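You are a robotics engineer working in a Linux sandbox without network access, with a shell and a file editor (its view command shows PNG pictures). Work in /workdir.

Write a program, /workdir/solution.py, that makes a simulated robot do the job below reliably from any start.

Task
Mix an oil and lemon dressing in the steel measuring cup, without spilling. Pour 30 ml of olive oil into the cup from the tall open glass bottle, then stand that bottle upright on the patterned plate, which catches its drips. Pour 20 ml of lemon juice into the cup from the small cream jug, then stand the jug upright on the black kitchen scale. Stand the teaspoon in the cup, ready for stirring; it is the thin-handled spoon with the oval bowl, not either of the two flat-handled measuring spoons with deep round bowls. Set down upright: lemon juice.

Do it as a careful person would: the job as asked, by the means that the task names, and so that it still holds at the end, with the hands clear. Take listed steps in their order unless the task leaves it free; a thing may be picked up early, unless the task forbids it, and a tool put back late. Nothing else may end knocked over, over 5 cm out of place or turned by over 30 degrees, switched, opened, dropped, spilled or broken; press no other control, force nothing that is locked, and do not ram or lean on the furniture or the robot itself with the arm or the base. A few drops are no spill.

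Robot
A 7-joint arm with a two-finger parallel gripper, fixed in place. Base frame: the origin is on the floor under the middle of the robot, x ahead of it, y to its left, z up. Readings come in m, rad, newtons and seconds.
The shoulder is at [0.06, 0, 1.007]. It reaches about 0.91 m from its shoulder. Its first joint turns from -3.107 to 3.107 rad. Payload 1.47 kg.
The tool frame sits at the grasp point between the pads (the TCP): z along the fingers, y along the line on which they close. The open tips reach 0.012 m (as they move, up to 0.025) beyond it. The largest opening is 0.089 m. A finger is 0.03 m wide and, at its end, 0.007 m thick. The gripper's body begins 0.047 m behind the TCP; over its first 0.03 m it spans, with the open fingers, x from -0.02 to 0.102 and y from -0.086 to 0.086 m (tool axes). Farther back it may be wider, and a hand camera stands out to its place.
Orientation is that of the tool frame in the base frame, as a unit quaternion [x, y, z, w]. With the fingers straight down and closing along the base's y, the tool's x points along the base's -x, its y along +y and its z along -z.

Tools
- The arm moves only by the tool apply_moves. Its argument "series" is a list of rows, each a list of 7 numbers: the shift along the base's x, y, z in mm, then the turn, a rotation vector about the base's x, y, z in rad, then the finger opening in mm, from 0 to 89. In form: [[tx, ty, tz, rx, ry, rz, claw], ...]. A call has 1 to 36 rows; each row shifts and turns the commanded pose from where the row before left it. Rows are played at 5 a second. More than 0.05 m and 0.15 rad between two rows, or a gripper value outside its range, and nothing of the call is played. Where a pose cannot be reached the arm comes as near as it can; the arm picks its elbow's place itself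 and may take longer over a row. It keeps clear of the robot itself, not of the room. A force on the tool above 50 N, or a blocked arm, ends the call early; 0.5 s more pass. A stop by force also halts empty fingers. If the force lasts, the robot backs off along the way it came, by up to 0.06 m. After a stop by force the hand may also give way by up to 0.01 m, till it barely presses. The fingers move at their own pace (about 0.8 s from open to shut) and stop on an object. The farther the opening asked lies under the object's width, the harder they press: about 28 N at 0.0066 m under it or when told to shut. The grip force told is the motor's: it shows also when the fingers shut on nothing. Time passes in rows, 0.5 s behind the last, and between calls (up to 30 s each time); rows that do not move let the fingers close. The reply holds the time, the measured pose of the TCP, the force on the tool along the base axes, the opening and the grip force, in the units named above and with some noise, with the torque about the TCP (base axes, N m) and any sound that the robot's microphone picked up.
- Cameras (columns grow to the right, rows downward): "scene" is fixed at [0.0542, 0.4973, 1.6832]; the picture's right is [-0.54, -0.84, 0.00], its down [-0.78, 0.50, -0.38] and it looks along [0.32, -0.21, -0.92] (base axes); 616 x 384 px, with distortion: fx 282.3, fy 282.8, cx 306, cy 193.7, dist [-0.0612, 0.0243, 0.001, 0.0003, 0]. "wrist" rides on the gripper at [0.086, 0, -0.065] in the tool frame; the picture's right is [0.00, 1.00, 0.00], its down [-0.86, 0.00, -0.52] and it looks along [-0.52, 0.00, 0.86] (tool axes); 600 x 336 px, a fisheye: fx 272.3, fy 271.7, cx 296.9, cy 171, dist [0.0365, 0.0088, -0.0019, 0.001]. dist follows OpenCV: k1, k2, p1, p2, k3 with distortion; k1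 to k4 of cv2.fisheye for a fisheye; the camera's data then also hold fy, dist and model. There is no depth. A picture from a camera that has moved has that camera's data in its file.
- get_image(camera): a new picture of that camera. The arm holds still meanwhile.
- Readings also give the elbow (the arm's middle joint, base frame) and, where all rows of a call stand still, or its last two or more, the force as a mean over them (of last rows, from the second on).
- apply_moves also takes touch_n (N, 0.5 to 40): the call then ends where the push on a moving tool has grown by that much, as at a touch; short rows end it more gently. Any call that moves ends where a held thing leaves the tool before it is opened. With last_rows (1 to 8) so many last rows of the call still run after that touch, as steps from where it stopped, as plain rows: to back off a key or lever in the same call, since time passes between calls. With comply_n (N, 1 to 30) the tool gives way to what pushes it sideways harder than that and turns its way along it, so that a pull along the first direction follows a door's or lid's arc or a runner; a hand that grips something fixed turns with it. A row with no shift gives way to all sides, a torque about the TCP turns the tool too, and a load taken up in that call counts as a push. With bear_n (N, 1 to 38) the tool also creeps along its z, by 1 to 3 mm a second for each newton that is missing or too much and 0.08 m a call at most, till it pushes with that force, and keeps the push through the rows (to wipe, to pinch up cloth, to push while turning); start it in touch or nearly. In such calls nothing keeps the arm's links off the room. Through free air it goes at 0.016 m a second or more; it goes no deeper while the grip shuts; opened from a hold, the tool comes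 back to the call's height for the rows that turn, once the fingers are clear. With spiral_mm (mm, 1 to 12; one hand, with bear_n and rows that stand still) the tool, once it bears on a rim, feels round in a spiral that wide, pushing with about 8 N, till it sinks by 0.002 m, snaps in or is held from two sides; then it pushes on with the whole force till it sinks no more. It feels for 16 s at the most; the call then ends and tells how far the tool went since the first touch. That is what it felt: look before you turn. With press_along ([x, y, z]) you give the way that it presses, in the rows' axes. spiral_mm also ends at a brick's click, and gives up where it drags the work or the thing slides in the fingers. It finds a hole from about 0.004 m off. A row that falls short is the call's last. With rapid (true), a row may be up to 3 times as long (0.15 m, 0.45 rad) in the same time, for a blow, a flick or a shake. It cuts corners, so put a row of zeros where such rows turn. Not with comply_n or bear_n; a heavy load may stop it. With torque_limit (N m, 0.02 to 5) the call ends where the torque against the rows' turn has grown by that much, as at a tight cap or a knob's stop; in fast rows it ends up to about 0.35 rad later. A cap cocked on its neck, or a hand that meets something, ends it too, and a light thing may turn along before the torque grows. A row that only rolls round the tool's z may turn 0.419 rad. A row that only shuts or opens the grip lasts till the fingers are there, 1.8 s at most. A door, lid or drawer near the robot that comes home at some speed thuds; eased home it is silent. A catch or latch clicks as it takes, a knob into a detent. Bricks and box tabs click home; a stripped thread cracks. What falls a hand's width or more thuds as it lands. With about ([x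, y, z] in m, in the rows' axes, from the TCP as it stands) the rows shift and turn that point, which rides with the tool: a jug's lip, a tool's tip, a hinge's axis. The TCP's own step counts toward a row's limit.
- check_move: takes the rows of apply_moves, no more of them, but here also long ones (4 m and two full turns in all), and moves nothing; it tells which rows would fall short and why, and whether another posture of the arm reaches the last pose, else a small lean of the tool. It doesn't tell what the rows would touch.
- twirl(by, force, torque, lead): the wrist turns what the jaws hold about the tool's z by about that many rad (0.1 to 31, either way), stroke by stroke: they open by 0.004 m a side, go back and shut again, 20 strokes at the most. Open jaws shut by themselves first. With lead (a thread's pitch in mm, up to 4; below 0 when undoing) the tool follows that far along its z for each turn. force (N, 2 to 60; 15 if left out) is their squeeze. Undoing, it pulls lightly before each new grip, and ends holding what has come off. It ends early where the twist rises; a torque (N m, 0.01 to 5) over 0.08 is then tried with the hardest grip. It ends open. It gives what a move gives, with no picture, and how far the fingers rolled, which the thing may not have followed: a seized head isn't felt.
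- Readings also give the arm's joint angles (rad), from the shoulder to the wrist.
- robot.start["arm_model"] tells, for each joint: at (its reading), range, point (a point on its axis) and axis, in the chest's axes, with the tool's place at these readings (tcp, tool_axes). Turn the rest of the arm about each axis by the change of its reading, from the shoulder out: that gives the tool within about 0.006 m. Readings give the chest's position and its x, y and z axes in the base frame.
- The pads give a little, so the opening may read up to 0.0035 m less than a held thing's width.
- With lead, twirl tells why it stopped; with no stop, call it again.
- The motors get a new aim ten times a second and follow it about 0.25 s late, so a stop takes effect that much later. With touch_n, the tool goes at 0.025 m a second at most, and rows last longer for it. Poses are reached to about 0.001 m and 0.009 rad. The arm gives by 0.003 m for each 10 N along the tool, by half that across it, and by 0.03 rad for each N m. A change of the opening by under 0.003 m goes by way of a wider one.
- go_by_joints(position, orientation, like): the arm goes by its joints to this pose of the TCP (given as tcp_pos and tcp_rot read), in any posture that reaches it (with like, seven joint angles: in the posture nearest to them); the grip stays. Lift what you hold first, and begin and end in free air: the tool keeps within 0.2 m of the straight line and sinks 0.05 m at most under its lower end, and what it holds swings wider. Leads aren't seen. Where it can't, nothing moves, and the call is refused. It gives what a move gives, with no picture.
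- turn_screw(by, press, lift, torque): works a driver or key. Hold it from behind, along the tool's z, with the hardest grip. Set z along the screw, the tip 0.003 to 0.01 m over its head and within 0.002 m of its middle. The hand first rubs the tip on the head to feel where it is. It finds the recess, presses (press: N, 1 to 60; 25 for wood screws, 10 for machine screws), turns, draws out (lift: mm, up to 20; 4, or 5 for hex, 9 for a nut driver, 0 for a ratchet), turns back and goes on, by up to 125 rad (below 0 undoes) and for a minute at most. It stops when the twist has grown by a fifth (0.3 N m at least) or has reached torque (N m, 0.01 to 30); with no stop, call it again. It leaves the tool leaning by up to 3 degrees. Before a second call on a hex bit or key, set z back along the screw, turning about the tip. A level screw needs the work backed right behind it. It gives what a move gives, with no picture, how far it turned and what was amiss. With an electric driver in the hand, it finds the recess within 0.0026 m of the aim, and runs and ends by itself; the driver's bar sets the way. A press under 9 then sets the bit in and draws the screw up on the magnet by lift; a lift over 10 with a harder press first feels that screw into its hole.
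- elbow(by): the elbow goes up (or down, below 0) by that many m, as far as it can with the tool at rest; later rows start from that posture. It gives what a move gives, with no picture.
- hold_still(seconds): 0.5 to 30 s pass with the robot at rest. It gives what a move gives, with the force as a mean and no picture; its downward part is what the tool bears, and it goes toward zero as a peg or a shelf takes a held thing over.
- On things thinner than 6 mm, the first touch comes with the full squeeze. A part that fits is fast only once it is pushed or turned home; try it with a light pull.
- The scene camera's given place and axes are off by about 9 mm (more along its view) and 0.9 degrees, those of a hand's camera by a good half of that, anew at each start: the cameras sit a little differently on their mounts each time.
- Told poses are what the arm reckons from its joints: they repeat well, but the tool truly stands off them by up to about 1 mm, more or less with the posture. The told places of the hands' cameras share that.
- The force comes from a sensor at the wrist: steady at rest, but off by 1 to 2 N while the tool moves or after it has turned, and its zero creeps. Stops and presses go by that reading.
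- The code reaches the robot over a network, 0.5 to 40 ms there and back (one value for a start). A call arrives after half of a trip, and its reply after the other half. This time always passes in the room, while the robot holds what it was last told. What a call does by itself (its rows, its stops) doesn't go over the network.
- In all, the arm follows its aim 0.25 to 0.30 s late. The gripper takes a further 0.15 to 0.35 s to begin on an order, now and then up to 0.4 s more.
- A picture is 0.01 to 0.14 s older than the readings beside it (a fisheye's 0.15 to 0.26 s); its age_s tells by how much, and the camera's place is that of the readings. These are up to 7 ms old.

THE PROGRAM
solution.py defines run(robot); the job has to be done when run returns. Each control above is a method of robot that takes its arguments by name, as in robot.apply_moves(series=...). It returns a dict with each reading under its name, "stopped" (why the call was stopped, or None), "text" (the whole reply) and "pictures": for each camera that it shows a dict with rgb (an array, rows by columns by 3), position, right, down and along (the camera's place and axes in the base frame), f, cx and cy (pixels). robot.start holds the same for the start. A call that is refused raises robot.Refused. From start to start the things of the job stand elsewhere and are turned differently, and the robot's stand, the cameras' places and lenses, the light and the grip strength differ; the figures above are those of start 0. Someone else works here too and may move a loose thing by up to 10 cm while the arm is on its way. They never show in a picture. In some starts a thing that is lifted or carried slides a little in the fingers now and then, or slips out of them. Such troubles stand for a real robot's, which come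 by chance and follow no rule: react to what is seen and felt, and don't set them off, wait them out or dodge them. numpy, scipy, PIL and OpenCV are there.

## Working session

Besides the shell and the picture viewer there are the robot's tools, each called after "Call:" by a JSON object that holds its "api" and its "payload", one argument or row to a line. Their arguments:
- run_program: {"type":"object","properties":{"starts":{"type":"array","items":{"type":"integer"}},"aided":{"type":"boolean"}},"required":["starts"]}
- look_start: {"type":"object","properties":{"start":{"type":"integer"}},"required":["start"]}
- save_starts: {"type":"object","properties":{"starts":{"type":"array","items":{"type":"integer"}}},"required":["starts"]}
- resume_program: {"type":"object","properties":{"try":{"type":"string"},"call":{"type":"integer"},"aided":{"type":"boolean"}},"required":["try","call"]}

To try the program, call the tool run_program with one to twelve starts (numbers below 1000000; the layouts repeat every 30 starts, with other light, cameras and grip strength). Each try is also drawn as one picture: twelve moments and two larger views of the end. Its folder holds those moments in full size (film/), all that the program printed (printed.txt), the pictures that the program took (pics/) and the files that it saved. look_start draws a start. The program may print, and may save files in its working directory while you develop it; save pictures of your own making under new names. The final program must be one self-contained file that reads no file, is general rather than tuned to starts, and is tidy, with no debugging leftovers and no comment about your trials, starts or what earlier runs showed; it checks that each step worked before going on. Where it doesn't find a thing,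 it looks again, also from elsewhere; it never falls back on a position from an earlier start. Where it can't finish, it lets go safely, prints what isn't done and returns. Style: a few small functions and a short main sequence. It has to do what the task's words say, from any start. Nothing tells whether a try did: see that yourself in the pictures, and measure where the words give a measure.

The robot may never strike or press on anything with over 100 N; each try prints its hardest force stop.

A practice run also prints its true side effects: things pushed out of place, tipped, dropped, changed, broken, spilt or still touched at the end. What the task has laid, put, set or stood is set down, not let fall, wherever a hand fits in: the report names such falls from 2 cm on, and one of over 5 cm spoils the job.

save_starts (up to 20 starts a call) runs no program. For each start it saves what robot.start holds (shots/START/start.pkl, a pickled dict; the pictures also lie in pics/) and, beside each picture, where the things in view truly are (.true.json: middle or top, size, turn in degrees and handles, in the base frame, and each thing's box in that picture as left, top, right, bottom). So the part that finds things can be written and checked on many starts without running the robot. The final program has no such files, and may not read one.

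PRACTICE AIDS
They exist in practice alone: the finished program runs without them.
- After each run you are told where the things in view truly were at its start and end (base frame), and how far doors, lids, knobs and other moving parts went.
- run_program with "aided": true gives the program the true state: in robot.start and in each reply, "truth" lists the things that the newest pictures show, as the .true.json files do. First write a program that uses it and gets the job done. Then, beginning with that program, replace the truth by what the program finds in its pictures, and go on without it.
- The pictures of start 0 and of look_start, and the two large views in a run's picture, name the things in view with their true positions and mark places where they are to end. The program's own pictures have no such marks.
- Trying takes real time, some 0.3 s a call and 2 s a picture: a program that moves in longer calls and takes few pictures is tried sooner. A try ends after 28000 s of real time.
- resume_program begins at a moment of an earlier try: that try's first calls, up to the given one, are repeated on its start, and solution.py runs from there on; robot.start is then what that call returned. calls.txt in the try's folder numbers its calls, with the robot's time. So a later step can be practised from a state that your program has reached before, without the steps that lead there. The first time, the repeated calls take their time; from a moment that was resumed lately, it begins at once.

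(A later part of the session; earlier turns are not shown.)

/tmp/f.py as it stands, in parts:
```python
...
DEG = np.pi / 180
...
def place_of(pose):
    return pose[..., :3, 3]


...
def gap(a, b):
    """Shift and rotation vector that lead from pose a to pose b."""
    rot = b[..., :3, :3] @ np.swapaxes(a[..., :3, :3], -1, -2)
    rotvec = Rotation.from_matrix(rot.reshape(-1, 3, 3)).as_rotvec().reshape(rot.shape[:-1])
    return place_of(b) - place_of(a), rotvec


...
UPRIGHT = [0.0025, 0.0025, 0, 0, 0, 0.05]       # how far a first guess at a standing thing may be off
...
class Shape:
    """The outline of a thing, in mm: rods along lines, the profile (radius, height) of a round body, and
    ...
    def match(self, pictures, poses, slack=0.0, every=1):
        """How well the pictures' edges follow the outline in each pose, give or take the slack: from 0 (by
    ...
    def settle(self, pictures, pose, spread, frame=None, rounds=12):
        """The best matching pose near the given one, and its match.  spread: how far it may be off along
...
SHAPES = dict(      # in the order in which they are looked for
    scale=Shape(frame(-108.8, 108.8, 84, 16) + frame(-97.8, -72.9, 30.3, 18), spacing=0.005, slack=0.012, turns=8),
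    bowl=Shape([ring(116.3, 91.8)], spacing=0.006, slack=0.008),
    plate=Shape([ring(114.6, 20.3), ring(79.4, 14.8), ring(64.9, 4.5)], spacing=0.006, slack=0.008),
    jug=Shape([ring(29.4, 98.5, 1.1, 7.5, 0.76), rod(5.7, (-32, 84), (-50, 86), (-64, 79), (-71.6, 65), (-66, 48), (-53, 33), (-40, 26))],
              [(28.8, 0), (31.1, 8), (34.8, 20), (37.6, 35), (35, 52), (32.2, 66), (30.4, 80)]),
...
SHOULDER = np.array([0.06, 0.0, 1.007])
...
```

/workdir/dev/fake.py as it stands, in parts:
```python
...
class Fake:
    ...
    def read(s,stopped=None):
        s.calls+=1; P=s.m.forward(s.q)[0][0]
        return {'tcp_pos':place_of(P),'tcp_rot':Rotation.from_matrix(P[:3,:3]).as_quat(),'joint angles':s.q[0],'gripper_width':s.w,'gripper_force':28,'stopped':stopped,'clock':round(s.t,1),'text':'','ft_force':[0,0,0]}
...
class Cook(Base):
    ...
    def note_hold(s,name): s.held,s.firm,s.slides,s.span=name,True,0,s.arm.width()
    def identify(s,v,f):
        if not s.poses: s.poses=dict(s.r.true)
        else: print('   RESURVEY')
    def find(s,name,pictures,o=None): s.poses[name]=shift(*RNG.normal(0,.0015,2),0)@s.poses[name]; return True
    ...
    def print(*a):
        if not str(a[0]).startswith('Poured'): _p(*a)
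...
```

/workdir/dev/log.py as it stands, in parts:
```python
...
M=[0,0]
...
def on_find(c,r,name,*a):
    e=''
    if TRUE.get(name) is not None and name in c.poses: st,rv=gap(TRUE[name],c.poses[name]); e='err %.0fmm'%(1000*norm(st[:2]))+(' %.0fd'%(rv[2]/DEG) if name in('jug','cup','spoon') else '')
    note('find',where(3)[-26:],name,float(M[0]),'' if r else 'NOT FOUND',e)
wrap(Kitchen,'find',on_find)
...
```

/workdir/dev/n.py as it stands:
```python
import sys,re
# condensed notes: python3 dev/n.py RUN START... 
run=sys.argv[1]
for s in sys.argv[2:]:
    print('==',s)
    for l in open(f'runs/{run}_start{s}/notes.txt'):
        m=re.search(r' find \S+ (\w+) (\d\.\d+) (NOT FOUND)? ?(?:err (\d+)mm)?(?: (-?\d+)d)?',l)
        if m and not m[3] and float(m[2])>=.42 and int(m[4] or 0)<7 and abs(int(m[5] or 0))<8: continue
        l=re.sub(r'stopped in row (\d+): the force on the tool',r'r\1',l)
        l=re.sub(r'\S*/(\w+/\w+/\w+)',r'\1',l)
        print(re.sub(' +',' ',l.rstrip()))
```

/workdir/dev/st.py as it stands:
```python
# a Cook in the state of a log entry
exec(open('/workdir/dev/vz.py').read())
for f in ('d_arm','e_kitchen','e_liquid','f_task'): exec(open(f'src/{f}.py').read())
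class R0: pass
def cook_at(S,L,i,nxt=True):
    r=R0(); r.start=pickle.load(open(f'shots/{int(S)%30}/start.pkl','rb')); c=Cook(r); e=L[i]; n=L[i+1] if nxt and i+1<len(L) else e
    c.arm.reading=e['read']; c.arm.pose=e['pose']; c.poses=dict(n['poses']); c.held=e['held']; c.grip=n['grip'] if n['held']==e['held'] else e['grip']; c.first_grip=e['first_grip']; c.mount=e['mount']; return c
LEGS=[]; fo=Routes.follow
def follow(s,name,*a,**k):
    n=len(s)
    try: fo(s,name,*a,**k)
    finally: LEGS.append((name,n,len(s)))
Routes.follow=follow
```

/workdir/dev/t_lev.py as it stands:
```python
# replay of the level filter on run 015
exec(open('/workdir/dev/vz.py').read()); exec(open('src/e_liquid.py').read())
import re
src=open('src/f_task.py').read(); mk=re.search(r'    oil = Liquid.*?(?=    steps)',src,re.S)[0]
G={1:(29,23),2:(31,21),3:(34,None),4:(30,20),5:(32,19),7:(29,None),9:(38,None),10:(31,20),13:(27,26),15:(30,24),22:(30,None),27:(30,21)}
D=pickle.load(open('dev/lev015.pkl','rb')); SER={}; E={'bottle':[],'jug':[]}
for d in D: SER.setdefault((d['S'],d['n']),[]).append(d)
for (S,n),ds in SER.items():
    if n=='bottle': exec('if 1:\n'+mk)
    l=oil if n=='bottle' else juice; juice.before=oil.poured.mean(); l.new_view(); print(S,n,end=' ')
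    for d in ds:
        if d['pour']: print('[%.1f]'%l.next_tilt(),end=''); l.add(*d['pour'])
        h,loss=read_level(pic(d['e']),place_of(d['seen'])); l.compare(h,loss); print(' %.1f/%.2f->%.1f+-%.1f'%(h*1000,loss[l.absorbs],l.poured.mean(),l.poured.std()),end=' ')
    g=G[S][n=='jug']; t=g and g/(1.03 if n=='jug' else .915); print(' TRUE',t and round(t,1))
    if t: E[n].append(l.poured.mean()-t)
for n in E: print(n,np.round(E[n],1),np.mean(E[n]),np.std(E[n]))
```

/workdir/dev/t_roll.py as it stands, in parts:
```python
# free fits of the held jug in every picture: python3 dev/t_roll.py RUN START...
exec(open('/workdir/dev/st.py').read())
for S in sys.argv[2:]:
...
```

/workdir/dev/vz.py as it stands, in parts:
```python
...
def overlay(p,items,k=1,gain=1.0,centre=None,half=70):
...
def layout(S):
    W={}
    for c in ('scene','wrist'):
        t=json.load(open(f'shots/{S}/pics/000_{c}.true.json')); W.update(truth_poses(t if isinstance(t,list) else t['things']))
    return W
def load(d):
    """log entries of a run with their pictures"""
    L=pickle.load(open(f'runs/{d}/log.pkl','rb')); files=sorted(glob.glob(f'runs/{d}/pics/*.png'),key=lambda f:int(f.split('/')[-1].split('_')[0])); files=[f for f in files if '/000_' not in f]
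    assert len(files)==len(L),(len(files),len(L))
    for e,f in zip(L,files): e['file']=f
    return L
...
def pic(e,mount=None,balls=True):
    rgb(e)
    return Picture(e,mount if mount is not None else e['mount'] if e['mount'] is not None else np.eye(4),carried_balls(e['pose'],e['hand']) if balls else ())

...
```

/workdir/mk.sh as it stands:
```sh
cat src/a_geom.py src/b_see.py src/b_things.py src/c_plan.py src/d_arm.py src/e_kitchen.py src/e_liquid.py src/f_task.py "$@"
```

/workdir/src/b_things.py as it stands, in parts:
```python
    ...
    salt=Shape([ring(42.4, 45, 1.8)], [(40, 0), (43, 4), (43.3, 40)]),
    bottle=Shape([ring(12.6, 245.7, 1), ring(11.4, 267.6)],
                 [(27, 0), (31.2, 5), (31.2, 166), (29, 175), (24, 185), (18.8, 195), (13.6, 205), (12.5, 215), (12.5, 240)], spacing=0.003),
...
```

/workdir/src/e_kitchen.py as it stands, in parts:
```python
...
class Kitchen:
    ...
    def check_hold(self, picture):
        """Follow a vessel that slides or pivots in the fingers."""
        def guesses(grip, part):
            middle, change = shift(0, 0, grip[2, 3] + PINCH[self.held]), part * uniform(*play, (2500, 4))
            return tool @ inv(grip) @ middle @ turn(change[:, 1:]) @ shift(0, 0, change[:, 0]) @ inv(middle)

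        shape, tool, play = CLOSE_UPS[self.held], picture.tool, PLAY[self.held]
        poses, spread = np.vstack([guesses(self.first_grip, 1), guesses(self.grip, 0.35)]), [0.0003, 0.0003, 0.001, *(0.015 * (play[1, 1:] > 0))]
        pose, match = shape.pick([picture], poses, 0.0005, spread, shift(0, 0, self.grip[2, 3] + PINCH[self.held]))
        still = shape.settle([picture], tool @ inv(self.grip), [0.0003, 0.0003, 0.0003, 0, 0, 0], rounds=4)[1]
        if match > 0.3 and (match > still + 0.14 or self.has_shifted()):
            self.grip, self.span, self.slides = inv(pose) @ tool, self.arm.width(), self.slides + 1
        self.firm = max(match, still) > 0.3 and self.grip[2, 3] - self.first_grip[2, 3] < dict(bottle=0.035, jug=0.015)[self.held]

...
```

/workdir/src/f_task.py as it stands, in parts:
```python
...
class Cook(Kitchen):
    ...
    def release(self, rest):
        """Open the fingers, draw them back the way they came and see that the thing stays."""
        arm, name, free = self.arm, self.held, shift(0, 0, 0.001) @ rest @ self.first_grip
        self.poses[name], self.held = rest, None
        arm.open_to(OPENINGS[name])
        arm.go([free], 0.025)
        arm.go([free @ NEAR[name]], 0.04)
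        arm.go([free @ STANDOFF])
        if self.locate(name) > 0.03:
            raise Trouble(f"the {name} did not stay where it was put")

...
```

```bash
cd /workdir; cat > dev/t_find.py <<'E'
# redo the single-picture finds of a run: python3 dev/t_find.py 'code' RUN names S...
exec(open('/workdir/dev/st.py').read()); import re
exec(sys.argv[1]); R={}
se=Shape.search; M=[0]
def search(s,*a): r=se(s,*a); M[0]=r[1]; return r
Shape.search=search
for S in sys.argv[4:]:
    L=load(f'{sys.argv[2]}_start{S}'); bad=False
    for l in open(f'runs/{sys.argv[2]}_start{S}/notes.txt'):
        if 'TRUTH moved jug' in l or 'did not stay' in l or 'jug is not to be' in l: bad=True
        m=re.match(r' *(\d+) +\d+ find (\S+) (\w+) (\d\.\d+)',l)
        if not m or 'identify' in m[2] or m[3] not in sys.argv[3] or bad and m[3]=='jug': continue
        i,n=int(m[1]),m[3]; e=L[i]; T=e['true'].get(n)
        if T is None: continue
        c=cook_at(S,L,i,False); ok=c.find(n,[pic(e)],*([c.poses[n]] if 'confirm' in m[2] else []))
        st,rv=gap(T,c.poses[n]); ray=(place_of(T)-pic(e).position)*(1,1,0); far=norm(ray); err=norm(st[:2])*1000; ang=abs(rv[2])/DEG*(n in('jug','cup','spoon'))
        kind=n+' '+('/'.join(m[2].split('/')[-2:]) if 'locate' in m[2] else m[2].split('/')[-1])+(' near' if far<.14 and 'line_up' in m[2] else '')
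        R.setdefault(kind,[]).append((M[0],float(m[4]),err,ang,st@ray/far*1000))
        if not ok or err>6 or ang>6: print('  ',S,i,kind,'%.2f (was %s)'%(M[0],m[4]),'' if ok else 'NOT FOUND','err %.0f along %.0f ang %.0f'%(err,st@ray/far*1000,ang))
        e.pop('rgb')
for k,r in sorted(R.items()):
    r=np.array(r); print('%-28s n %2d match %.2f..%.2f (was %.2f..%.2f) err med %.1f max %.1f ang %.1f along %.1f+-%.1f'%(k,len(r),r[:,0].min(),r[:,0].max(),r[:,1].min(),r[:,1].max(),np.median(r[:,2]),r[:,2].max(),r[:,3].max(),r[:,4].mean(),r[:,4].std()))
E
export OMP_NUM_THREADS=1; A="1 2 3 4 5 7 9 10 13 15 22 27"; python3 dev/t_find.py '' 015 bottle,plate,scale $A > /tmp/a.txt & python3 dev/t_find.py '' 015 jug,cup,spoon $A > /tmp/b.txt; wait; cat /tmp/a.txt /tmp/b.txt
```

```text
   7 50 bottle confirm 0.30 (was 0.31)  err 824 along -811 ang 0
   7 60 bottle confirm 0.37 (was 0.37)  err 631 along -597 ang 0
   7 61 bottle line_up/locate 0.15 (was 0.22) NOT FOUND err 631 along -623 ang 0
   7 71 bottle confirm 0.26 (was 0.26) NOT FOUND err 732 along -719 ang 0
   7 72 bottle confirm 0.23 (was 0.23) NOT FOUND err 732 along -717 ang 0
   7 82 bottle confirm 0.28 (was 0.21)  err 739 along -717 ang 0
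   7 92 bottle confirm 0.32 (was 0.32)  err 771 along -769 ang 0
   7 93 bottle line_up/locate 0.29 (was 0.24)  err 834 along -814 ang 0
   27 10 bottle line_up/locate 0.49 (was 0.48)  err 15 along 15 ang 0
   27 11 bottle line_up/locate 0.50 (was 0.50)  err 11 along 11 ang 0
   27 12 bottle line_up/locate near 0.41 (was 0.48)  err 7 along 7 ang 0
   27 13 bottle line_up/locate 0.49 (was 0.49)  err 7 along 7 ang 0
   27 39 bottle let_down/locate 0.58 (was 0.59)  err 7 along -7 ang 0
bottle confirm               n 38 match 0.23..0.70 (was 0.21..0.70) err med 2.3 max 824.1 ang 0.0 along -115.2+-263.9
bottle let_down/locate       n 32 match 0.41..0.66 (was 0.41..0.66) err med 2.2 max 7.1 ang 0.0 along -1.2+-2.5
bottle line_up/locate        n 36 match 0.15..0.69 (was 0.22..0.69) err med 2.4 max 834.2 ang 0.0 along -40.6+-165.9
bottle line_up/locate near   n 33 match 0.40..0.71 (was 0.39..0.71) err med 1.9 max 6.6 ang 0.0 along -1.1+-2.1
plate confirm                n 11 match 0.37..0.54 (was 0.38..0.54) err med 1.4 max 1.9 ang 0.0 along 0.2+-1.0
plate find_again             n 12 match 0.45..0.64 (was 0.45..0.64) err med 1.3 max 2.8 ang 0.0 along 0.0+-1.3
scale confirm                n 26 match 0.62..0.72 (was 0.62..0.72) err med 1.5 max 3.3 ang 0.0 along -0.3+-1.2
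scale find_again             n 29 match 0.64..0.88 (was 0.65..0.91) err med 2.3 max 4.1 ang 0.0 along -1.5+-1.4
   3 62 jug let_down/locate 0.26 (was 0.26) NOT FOUND err 81 along -43 ang 41
   9 56 jug let_down/locate 0.34 (was 0.34)  err 11 along 6 ang 69
   15 72 spoon line_up/locate near 0.58 (was 0.76)  err 6 along -6 ang 0
   22 16 cup find_again 0.42 (was 0.45)  err 255 along -160 ang 177
   22 18 cup find_again 0.32 (was 0.32)  err 152 along 77 ang 176
   22 20 cup find_again 0.26 (was 0.28) NOT FOUND err 220 along 84 ang 39
   22 21 cup find_again 0.28 (was 0.27)  err 346 along 186 ang 180
   22 22 cup find_again 0.27 (was 0.28) NOT FOUND err 220 along 77 ang 39
cup find_again               n 38 match 0.26..0.75 (was 0.27..0.75) err med 1.6 max 345.6 ang 179.7 along 6.6+-45.2
cup spoon_in_cup             n  8 match 0.56..0.71 (was 0.56..0.71) err med 1.0 max 2.1 ang 3.0 along 0.2+-0.8
jug confirm                  n 11 match 0.42..0.61 (was 0.42..0.61) err med 1.8 max 2.8 ang 1.0 along 1.2+-0.9
jug let_down/locate          n 15 match 0.26..0.75 (was 0.26..0.75) err med 1.9 max 81.4 ang 68.5 along -1.4+-11.3
jug line_up/locate near      n 32 match 0.40..0.74 (was 0.40..0.74) err med 1.7 max 2.6 ang 1.5 along 1.1+-0.7
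spoon confirm                n  9 match 0.42..0.72 (was 0.43..0.72) err med 1.4 max 2.5 ang 2.2 along 0.7+-1.2
spoon line_up/locate near    n 24 match 0.39..0.74 (was 0.45..0.76) err med 2.0 max 6.1 ang 4.7 along 0.6+-2.0
```

```bash
cd /workdir; python3 dev/n.py 015 22 | cut -c1-150 | head -50; cat dev/ix.py; python3 dev/ix.py 3 0.9 015_22:16,18,20 015_27:10,11,12
```

```text
== 22
 8 20 find survey/identify jug 0.56 err 2mm 148d
 14 87 find pour/pour/find_again cup 0.59 err 137mm -97d
 15 101 hold bottle 0.68 firm dz -2 [-0.9 -0. 0. ] w 63.2
 16 114 hold bottle 0.60 firm dz 2 [ 0.1 0. -0. ] w 63.2
 16 114 find pour/pour/find_again cup 0.45 err 255mm -180d
 17 131 hold bottle 0.51 firm dz 16 [-2.5 -0. 0. ] w 64.8
 18 144 hold bottle 0.71 firm dz 17 [1.2 0. 0. ] w 61.2
 18 144 find pour/pour/find_again cup 0.32 err 220mm 39d
 19 157 hold bottle 0.64 firm dz 21 [ 1.6 -0. 0. ] w 61.5
 20 170 hold bottle 0.69 firm dz 23 [2.2 0. 0. ] w 61.2
 20 170 find pour/pour/find_again cup 0.28 NOT FOUND err 220mm 39d
 21 176 find pour/pour/find_again cup 0.27 NOT FOUND err 220mm 39d
 22 182 find pour/pour/find_again cup 0.28 NOT FOUND err 220mm 39d
 22 182 TROUBLE pour/pour/find_again the cup is not to be seen where it was
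 23 197 stop put/let_down/glide r19 [ 0.2 -0.2 -4.9]
 34 229 find survey/identify jug 0.56 err 2mm 146d
 34 229 find survey/identify cup 0.28 NOT FOUND err 220mm 39d
 34 229 find survey/identify spoon 0.40 err 577mm 170d
 40 300 hold bottle 0.60 firm dz 2 [0.9 0. 0. ] w 62.4
 41 313 hold bottle 0.62 firm dz 12 [ 1.8 -0. 0. ] w 61.2
 41 316 tare bottle 2.60 y 0.00
 42 318 hold bottle 0.62 firm dz 10 [ 2.8 0. -0. ] w 61.2
 43 330 pour 84.33 1.30s h 2.20 y 0.00 -> 0.7+-1.5 onset 84.79+-1.00 tau 8.7
 45 345 pour 86.03 1.15s h 12.00 y 0.12 -> 20.5+-1.6 onset 83.68+-0.31 tau 7.8
 47 359 pour 85.68 1.10s h 15.10 y 0.13 -> 29.0+-1.5 onset 83.75+-0.28 tau 7.6
 49 372 pour 84.93 0.00s h 15.10 y 0.13 -> 29.1+-1.5 onset 83.87+-0.21 tau 7.1
 50 380 hold bottle 0.68 firm dz 15 [ 6.8 -0. 0. ] w 61.2
 51 388 hold bottle 0.62 firm dz 18 [ 8.6 -0. 0. ] w 61.2
 51 395 stop put/let_down/glide r19 [ 0.1 0. -3.4]
 62 459 stop put/let_down/glide r20 [ 0.2 0. -3.6]
 66 476 TROUBLE pick_up/take/plan
 70 508 hold jug 0.42 firm dz 0 [0. 0. 0.] w 69.2
 71 514 hold jug 0.40 firm dz 0 [0. 0. 0.] w 69.2
 71 517 stop turn_jug/let_down/glide r8 [ 0.4 -0.3 -2.4]
 72 517 hold jug 0.40 firm dz 0 [0. 0. 0.] w 69.2
 78 562 hold jug 0.56 firm dz 7 [ 0.3 -6. -0.8] w 70.0
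 79 573 hold jug 0.61 firm dz 8 [ 9.6 -6.4 -1.3] w 69.5
 79 576 tare jug 15.40 y 0.13
 81 591 pour 67.94 1.25s h 14.90 y 0.13 -> 0.1+-0.3 onset 69.08+-1.57 tau 0.9
 82 593 hold jug 0.60 firm dz 7 [ 9.4 -7.5 -3.1] w 69.2
 83 606 pour 71.68 1.40s h 15.30 y 0.34 -> 5.5+-1.5 onset 69.13+-0.72 tau 0.9
 85 622 pour 75.80 1.30s h 20.20 y 0.32 -> 17.7+-1.8 onset 68.29+-0.76 tau 0.9
 87 633 hold jug 0.55 firm dz 8 [13.2 -7. -1.9] w 69.2
 87 636 pour 76.54 0.80s slid h 21.50 y 0.36 -> 22.5+-1.6 onset 66.82+-0.82 tau 0.9
 88 645 hold jug 0.51 firm dz 7 [18.2 -7.1 -3.8] w 68.9
 88 645 TROUBLE set_down/put/plan
 88 645 TROUBLE let_go/put/plan
 88 645 TROUBLE let_go/put/plan
 88 645 TROUBLE let_go/put/plan
# pictures by index with the believed outlines: python3 dev/ix.py cols scale RUN_startS:i,j,k ...
exec(open('/workdir/dev/vz.py').read())
c,k=int(sys.argv[1]),float(sys.argv[2]); ims=[]
for a in sys.argv[3:]:
    d,ii=a.split(':'); L=load(d.replace('_','_start'))
    for i in map(int,ii.split(',')):
        e=L[i]; p=pic(e,balls=False); items=[]
        if e['held'] in CLOSE_UPS:
            g=L[i+1]['grip'] if i+1<len(L) and L[i+1]['held']==e['held'] else e['grip']
            if e['held']!='spoon': items=[(Shape.__new__(Shape),None,None)][:0]+[(CLOSE_UPS[e['held']],p.tool@inv(g),(0,255,0))]
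        im=overlay(p,items,k,1.2); cv2.putText(im,'%s %d %s'%(d,i,e['tag'][-22:]),(5,14),0,0.45,(0,255,255),1); ims.append(im)
while len(ims)%c: ims.append(ims[0]*0)
cv2.imwrite('v/s.png',np.vstack([np.hstack(ims[i:i+c]) for i in range(0,len(ims),c)]))
```

View /workdir/v/s.png

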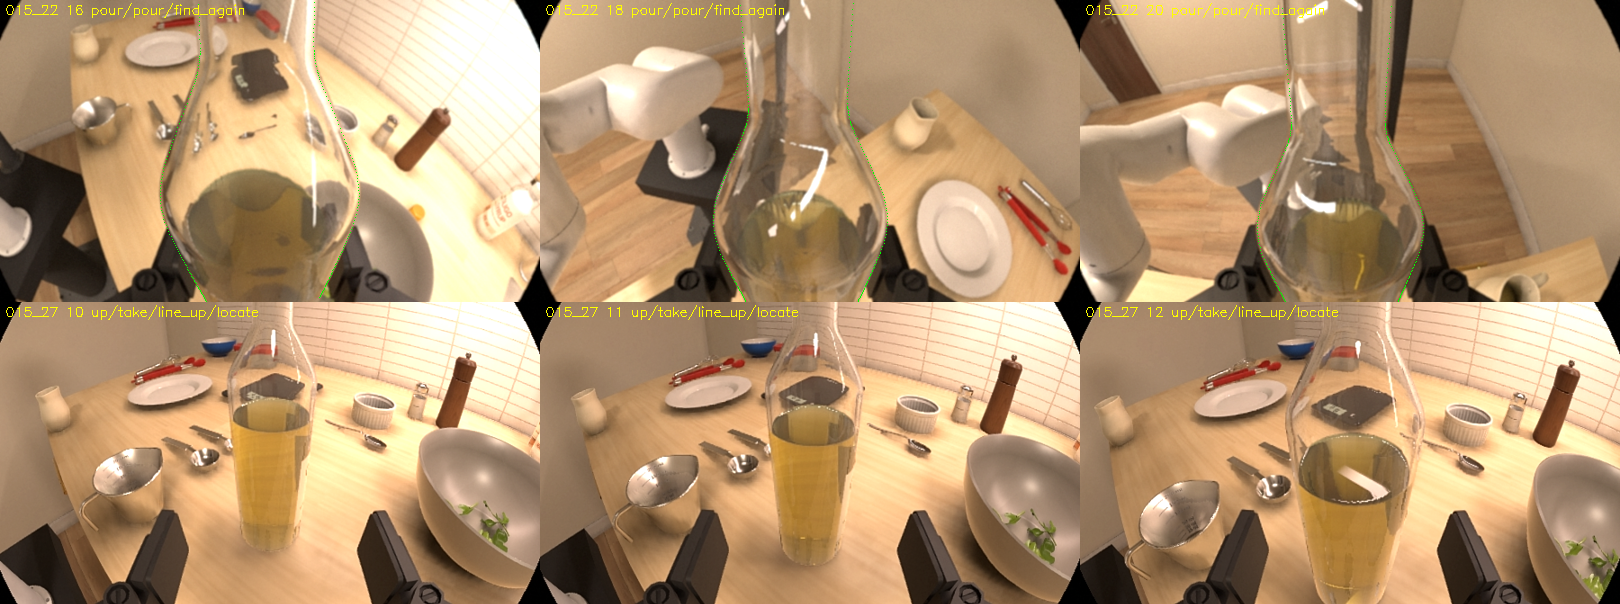

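```bash
cd /workdir; cat > /tmp/t.py <<'E'
exec(open('/workdir/dev/st.py').read())
L=load('015_start22'); e=L[14]; p=pic(e); T=e['true']['cup']; F=L[15]['poses']['cup']; sh=SHAPES['cup']
print(sh.settle([p],T,UPRIGHT)[1],sh.settle([p],F,UPRIGHT)[1])
a=overlay(p,[(sh,T,(0,255,0)),(sh,F,(0,0,255))],1.5)
L=load('015_start27'); e=L[10]; p=pic(e); T=e['true']['bottle']
b=overlay(p,[(SHAPES['bottle'],T,(0,255,0))],3,1,place_of(T)+.12*Z,150)[:900]; 
cv2.imwrite('v/s.png',np.hstack([cv2.copyMakeBorder(a,0,900-a.shape[0],0,0,0),b[:,200:700]]))
E
python3 /tmp/t.py
```

```text
0.4768436118445397 0.5873615648492972
```

View /workdir/v/s.png

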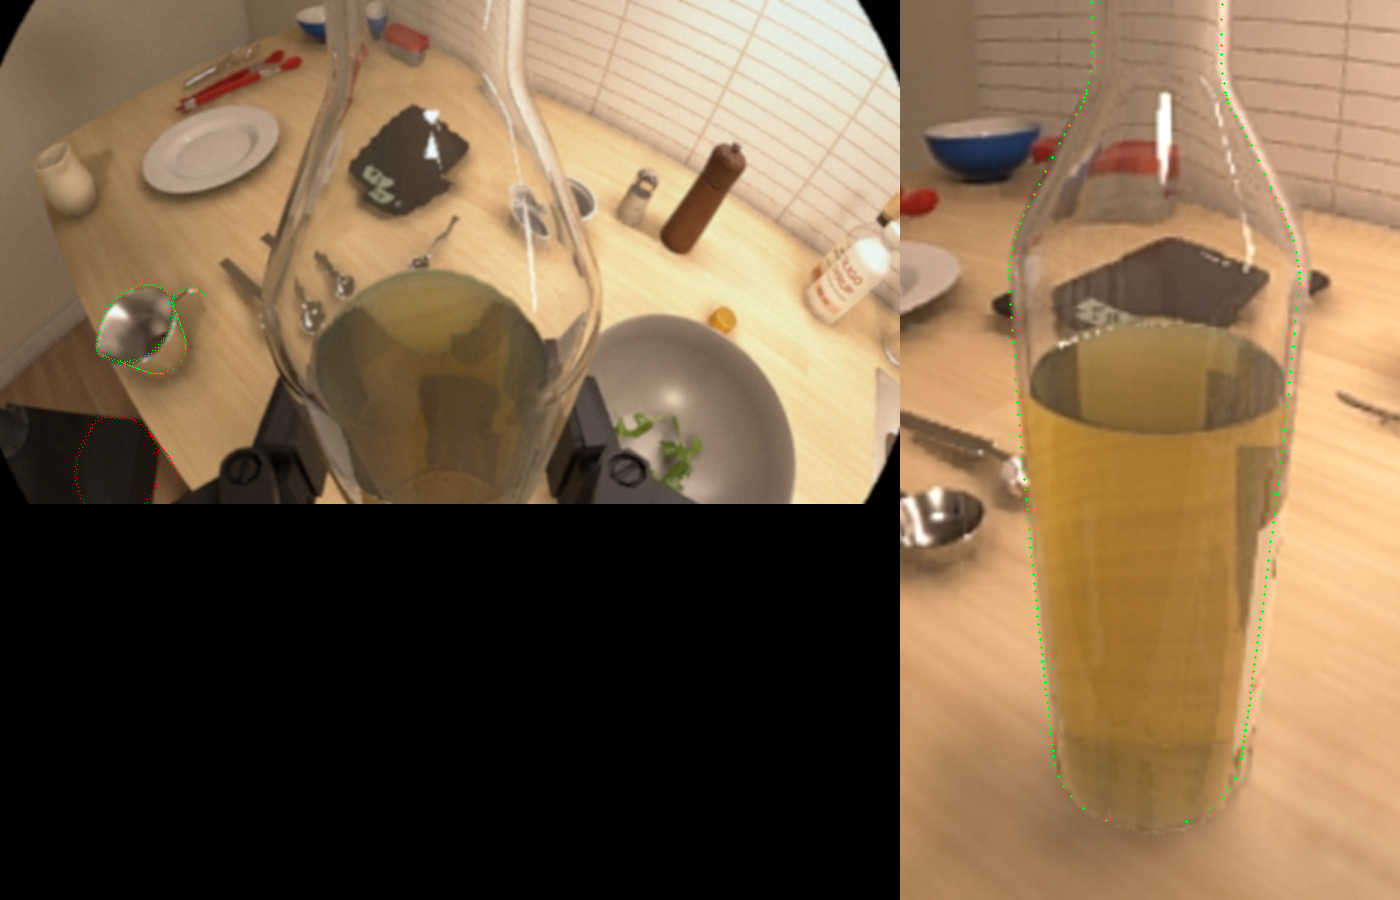

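```bash
cd /workdir; cat > /tmp/t.py <<'E'
exec(open('/workdir/dev/st.py').read())
D={}
for S in range(30):
    if S==28: continue
    for n,P in layout(S).items(): D.setdefault(n,[]).append(np.r_[norm((place_of(P)-SHOULDER)[:2]),P[0,3]])
for n,d in D.items(): print(n,np.min(d,0),np.max(d,0))
L=load('015_start22'); print(place_of(L[15]['poses']['cup']),place_of(L[14]['true']['cup']))
E
python3 /tmp/t.py; export OMP_NUM_THREADS=1; A="1 2 3 4 5 9 10 13 15 22 27"
B='SHAPES["bottle"]=Shape([ring(12.6, 245.7, 1), ring(11.4, 267.6), rod(RR,(0,15),(0,120))],[(27, 0), (31.2, 5), (31.2, 166), (29, 175), (24, 185), (18.8, 195), (13.6, 205), (12.5, 215), (12.5, 240)], spacing=0.003)'
python3 dev/t_find.py "RR=28.3;$B" 015 bottle $A > /tmp/a.txt & python3 dev/t_find.py "RR=28.3;${B/rod(RR,(0,15),(0,120))/rod(RR,(0,15),(0,120)),rod(RR,(0,120),(0,15))}" 015 bottle $A > /tmp/b.txt; wait; cat /tmp/a.txt; echo; cat /tmp/b.txt
```

```text
bottle [0.266 0.017] [0.6821 0.704 ]
cup [0.265  0.1091] [0.4857 0.4877]
jug [0.2707 0.0157] [0.6116 0.486 ]
plate [0.5508 0.234 ] [0.865 0.736]
scale [0.6733 0.5145] [0.8673 0.9273]
spoon [0.4793 0.1572] [0.7995 0.7957]
big [0.381 0.272] [0.5423 0.565 ]
small [0.4585 0.315 ] [0.5977 0.625 ]
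salt [0.7634 0.721 ] [0.7634 0.721 ]
[0.3011 0.1077 0.9   ] [0.2859 0.244  0.9   ]
   27 11 bottle line_up/locate 0.48 (was 0.50)  err 11 along 11 ang 0
bottle confirm               n 30 match 0.47..0.64 (was 0.46..0.70) err med 2.4 max 4.7 ang 0.0 along -1.7+-1.7
bottle let_down/locate       n 30 match 0.36..0.66 (was 0.41..0.66) err med 2.4 max 4.7 ang 0.0 along -1.4+-1.9
bottle line_up/locate        n 32 match 0.41..0.67 (was 0.44..0.69) err med 2.6 max 11.4 ang 0.0 along -1.4+-2.9
bottle line_up/locate near   n 31 match 0.38..0.68 (was 0.39..0.71) err med 1.9 max 3.8 ang 0.0 along -1.5+-1.2

   27 11 bottle line_up/locate 0.48 (was 0.50)  err 6 along 6 ang 0
   27 12 bottle line_up/locate near 0.40 (was 0.48)  err 7 along 7 ang 0
bottle confirm               n 30 match 0.42..0.64 (was 0.46..0.70) err med 2.3 max 5.6 ang 0.0 along -1.9+-1.9
bottle let_down/locate       n 30 match 0.28..0.66 (was 0.41..0.66) err med 2.3 max 5.9 ang 0.0 along -2.1+-1.9
bottle line_up/locate        n 32 match 0.39..0.68 (was 0.44..0.69) err med 2.7 max 6.2 ang 0.0 along -2.0+-2.3
bottle line_up/locate near   n 31 match 0.37..0.68 (was 0.39..0.71) err med 2.0 max 7.1 ang 0.0 along -1.5+-1.9
```

```bash
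cd /workdir; sed -i 's/    bottle=Shape(\[ring(12.6, 245.7, 1), ring(11.4, 267.6)\],/    bottle=Shape([ring(12.6, 245.7, 1), ring(11.4, 267.6), rod(28.3, (0, 15), (0, 120))],/' src/b_things.py; grep -n "bottle=Shape" src/b_things.py; export OMP_NUM_THREADS=1; timeout 570 python3 dev/t_id.py 0 > /tmp/a.txt & timeout 570 python3 dev/t_id.py 1 > /tmp/b.txt; wait; cat /tmp/a.txt /tmp/b.txt
```

```text
22:    bottle=Shape([ring(12.6, 245.7, 1), ring(11.4, 267.6), rod(28.3, (0, 15), (0, 120))],
28:    bottle=Shape([ring(12.9, 245.7, 1.4)], [(31.1, 110), (31.1, 166), (30.7, 170), (29.2, 175), (24, 185), (18.65, 195), (13.75, 205),
10 [0.8  0.62 0.66 0.51 0.64 0.53 0.68 0.44] salt [ -80. -190.]  false spoon 0.34 76s
30 [0.78 0.77 0.64 0.64 0.65 0.52 0.52 0.54] salt [  26. -237.]  false spoon 0.41 66s
32 [0.81 0.75 0.64 0.6  0.62 0.51 0.51 0.52] salt [ -32. -237.]  false spoon 0.37 77s
35 [0.68 0.64 0.62 0.62 0.62 0.54 0.48 0.46] salt [ -81. -271.]  false spoon 0.29 76s
37 [0.65 0.4  0.61 0.55 0.54 0.37 0.62 0.41] salt [ -83. -284.]  false spoon 0.24 69s
39 [0.8  0.72 0.66 0.73 0.64 0.56 0.55 0.66] salt [ -81. -196.]  false spoon 0.37 65s
13 [0.61 0.6  0.59 0.6  0.64 0.59 0.49 0.56] salt [ -83. -150.]  false spoon 0.35 71s
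11 [0.81 0.76 0.66 0.58 0.65 0.49 0.54 0.64] salt [ -31. -237.]  !!jug 2mm 149d false spoon 0.43 76s
31 [0.78 0.74 0.63 0.69 0.52 0.55 0.53 0.71] salt [  -6. -236.]  false spoon 0.36 68s
34 [0.77 0.73 0.63 0.61 0.66 0.45 0.46 0.55] salt [  37. -237.]  false spoon 0.37 75s
36 [0.67 0.74 0.68 0.64 0.59 0.61 0.59 0.56] salt [ -81. -160.]  false spoon 0.34 79s
38 [0.8  0.72 0.65 0.66 0.62 0.61 0.56 0.67] salt [ -82. -182.]  false spoon 0.24 70s
12 [0.8  0.65 0.64 0.57 0.47 0.56 0.45 0.56] salt [ -80. -164.]  false spoon 0.36 71s
14 [0.82 0.8  0.69 0.68 0.59 0.6  0.51 0.62] salt [ -11. -237.]  false spoon 0.21 68s
```

```bash
cd /workdir; export OMP_NUM_THREADS=1; python3 dev/t_hold.py 015 3 9 15 > /tmp/a.txt & python3 dev/t_hold.py 015 7 22 27 > /tmp/b.txt; wait; cat /tmp/a.txt /tmp/b.txt
```

```text
 3 bottle 0.71 [ -0.2  -0.9 118.5] | 17 0.71 dz4 -1.3 w61.2 | 19 0.69 dz7 -1.9 w61.2 | 24 0.61 dz14 -3.2 w61.2 | 28 0.57 dz19 -6.3 w61.2 | 31 0.36 dz22 -9.4 w61.2 
 3 bottle 0.68 [ -0.2  -1.5 117.6] | 40 0.64 dz2 -0.4 w63.2 
 3 jug 0.63 [ 0.7 -0.4 59.5] | 60 0.70 dz4 -2.7 -4.8 1.6 w71.6   (0.52 s each)
 9 bottle 0.67 [ -0.   -0.4 118.4] | 16 0.80 dz0 -0.1 w61.2 | 20 0.76 dz7 -1.8 w61.2 | 24 0.62 dz12 0.9 w61.2 | 26 0.57 dz16 -5.5 w61.2 
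 9 bottle 0.59 [ -0.1  -0.3 119.1] | 34 0.51 dz39 2.4 w61.6 
 9 jug 0.70 [-0.1  1.2 60.1] | 44 0.70 dz7 -11.1 -7.0 1.6 w69.8 | 53 0.65 dz8 -20.1 -7.8 2.7 w69.1   (0.50 s each)
 15 bottle 0.60 [  0.2   0.  118. ] 
 15 bottle 0.67 [ -0.1   1.5 117.6] 
 15 bottle 0.57 [  0.   -1.3 119.3] 
 15 jug 0.65 [-0.3  0.4 59. ] | 55 0.53 dz4 1.1 -1.0 -1.5 w71.3 | 61 0.51 dz6 -1.1 -3.4 -1.4 w70.4 | 63 0.70 dz7 -4.7 -4.6 -1.2 w69.5   (0.48 s each)
 7 bottle 0.56 [  0.   -0.7 119.1] | 15 0.60 dz0 -0.6 w61.5 | 17 0.61 dz3 -1.8 w61.2 | 23 0.63 dz8 -2.4 w61.2 | 25 0.60 dz15 -2.6 w61.2 
 7 bottle 0.64 [  0.2  -2.2 118.6] | 34 0.57 dz5 1.2 w63.3 | 37 0.55 dz9 -0.4 w62.7   (0.55 s each)
 22 bottle 0.53 [ -0.   -0.8 119.1] | 17 0.52 dz17 -2.8 w64.8 | 18 0.72 dz18 2.1 w61.2 | 19 0.65 dz22 1.2 w61.5 | 20 0.67 dz23 0.6 w61.2 
 22 bottle 0.63 [  0.1   3.2 118.1] | 40 0.60 dz2 0.8 w62.4 | 41 0.63 dz12 1.7 w61.2 | 50 0.65 dz16 5.4 w61.2 | 51 0.63 dz18 8.2 w61.2 
 22 bottle 0.71 [ -0.1   2.2 118.6] 
 22 jug 0.62 [ 0.  0. 59.] | 78 0.74 dz-5 50.1 -61.0 76.2 w70.0 | 79 0.69 dz-2 54.3 -70.3 69.0 w69.5 | 82 0.70 dz-2 53.1 -70.3 69.2 w69.2 | 88 0.71 dz-3 58.5 -76.1 65.5 w68.9   (0.51 s each)
 27 bottle 0.62 [ -0.1   6.2 117.6] 
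 27 bottle 0.69 [  0.   -3.  118.6] | 27 0.54 dz41 -2.5 w62.0 | 28 0.48 dz44 -5.8 w61.6 | 29 0.37 dz44 -5.8 w61.6 | 30 0.39 dz54 -2.2 w61.6 | 31 0.41 dz54 -2.2 w61.6 | 32 0.41 dz54 -2.2 w61.6 | 33 0.42 dz54 -2.2 w61.6 | 34 0.40 dz54 -2.2 w61.6 | 35 0.42 dz54 -2.2 w61.6 | 36 0.41 dz54 -2.2 w61.6 | 37 0.40 dz54 -2.2 w61.6 | 38 0.39 dz54 -2.2 w61.6 
 27 bottle 0.70 [ -0.1  -1.2 117.7] | 62 0.69 dz6 -2.0 w61.2 
 27 bottle 0.69 [  0.1  -0.2 117.7] | 78 0.57 dz6 1.9 w61.2 
 27 jug 0.56 [ 0.  0. 59.] | 95 0.76 dz-6 53.7 52.2 -82.1 w71.5 | 101 0.77 dz-2 58.2 51.6 -80.7 w70.4   (0.51 s each)
```

```bash
cd /workdir; sed -i 's/match > still + 0.14 or/match > 1.18 * still or/' src/e_kitchen.py
sh mk.sh dev/log.py > solution.py; python3 -c "import ast;ast.parse(open('solution.py').read())"; python3 -m pyflakes solution.py 2>/dev/null | head
```

```text
(no output)
```

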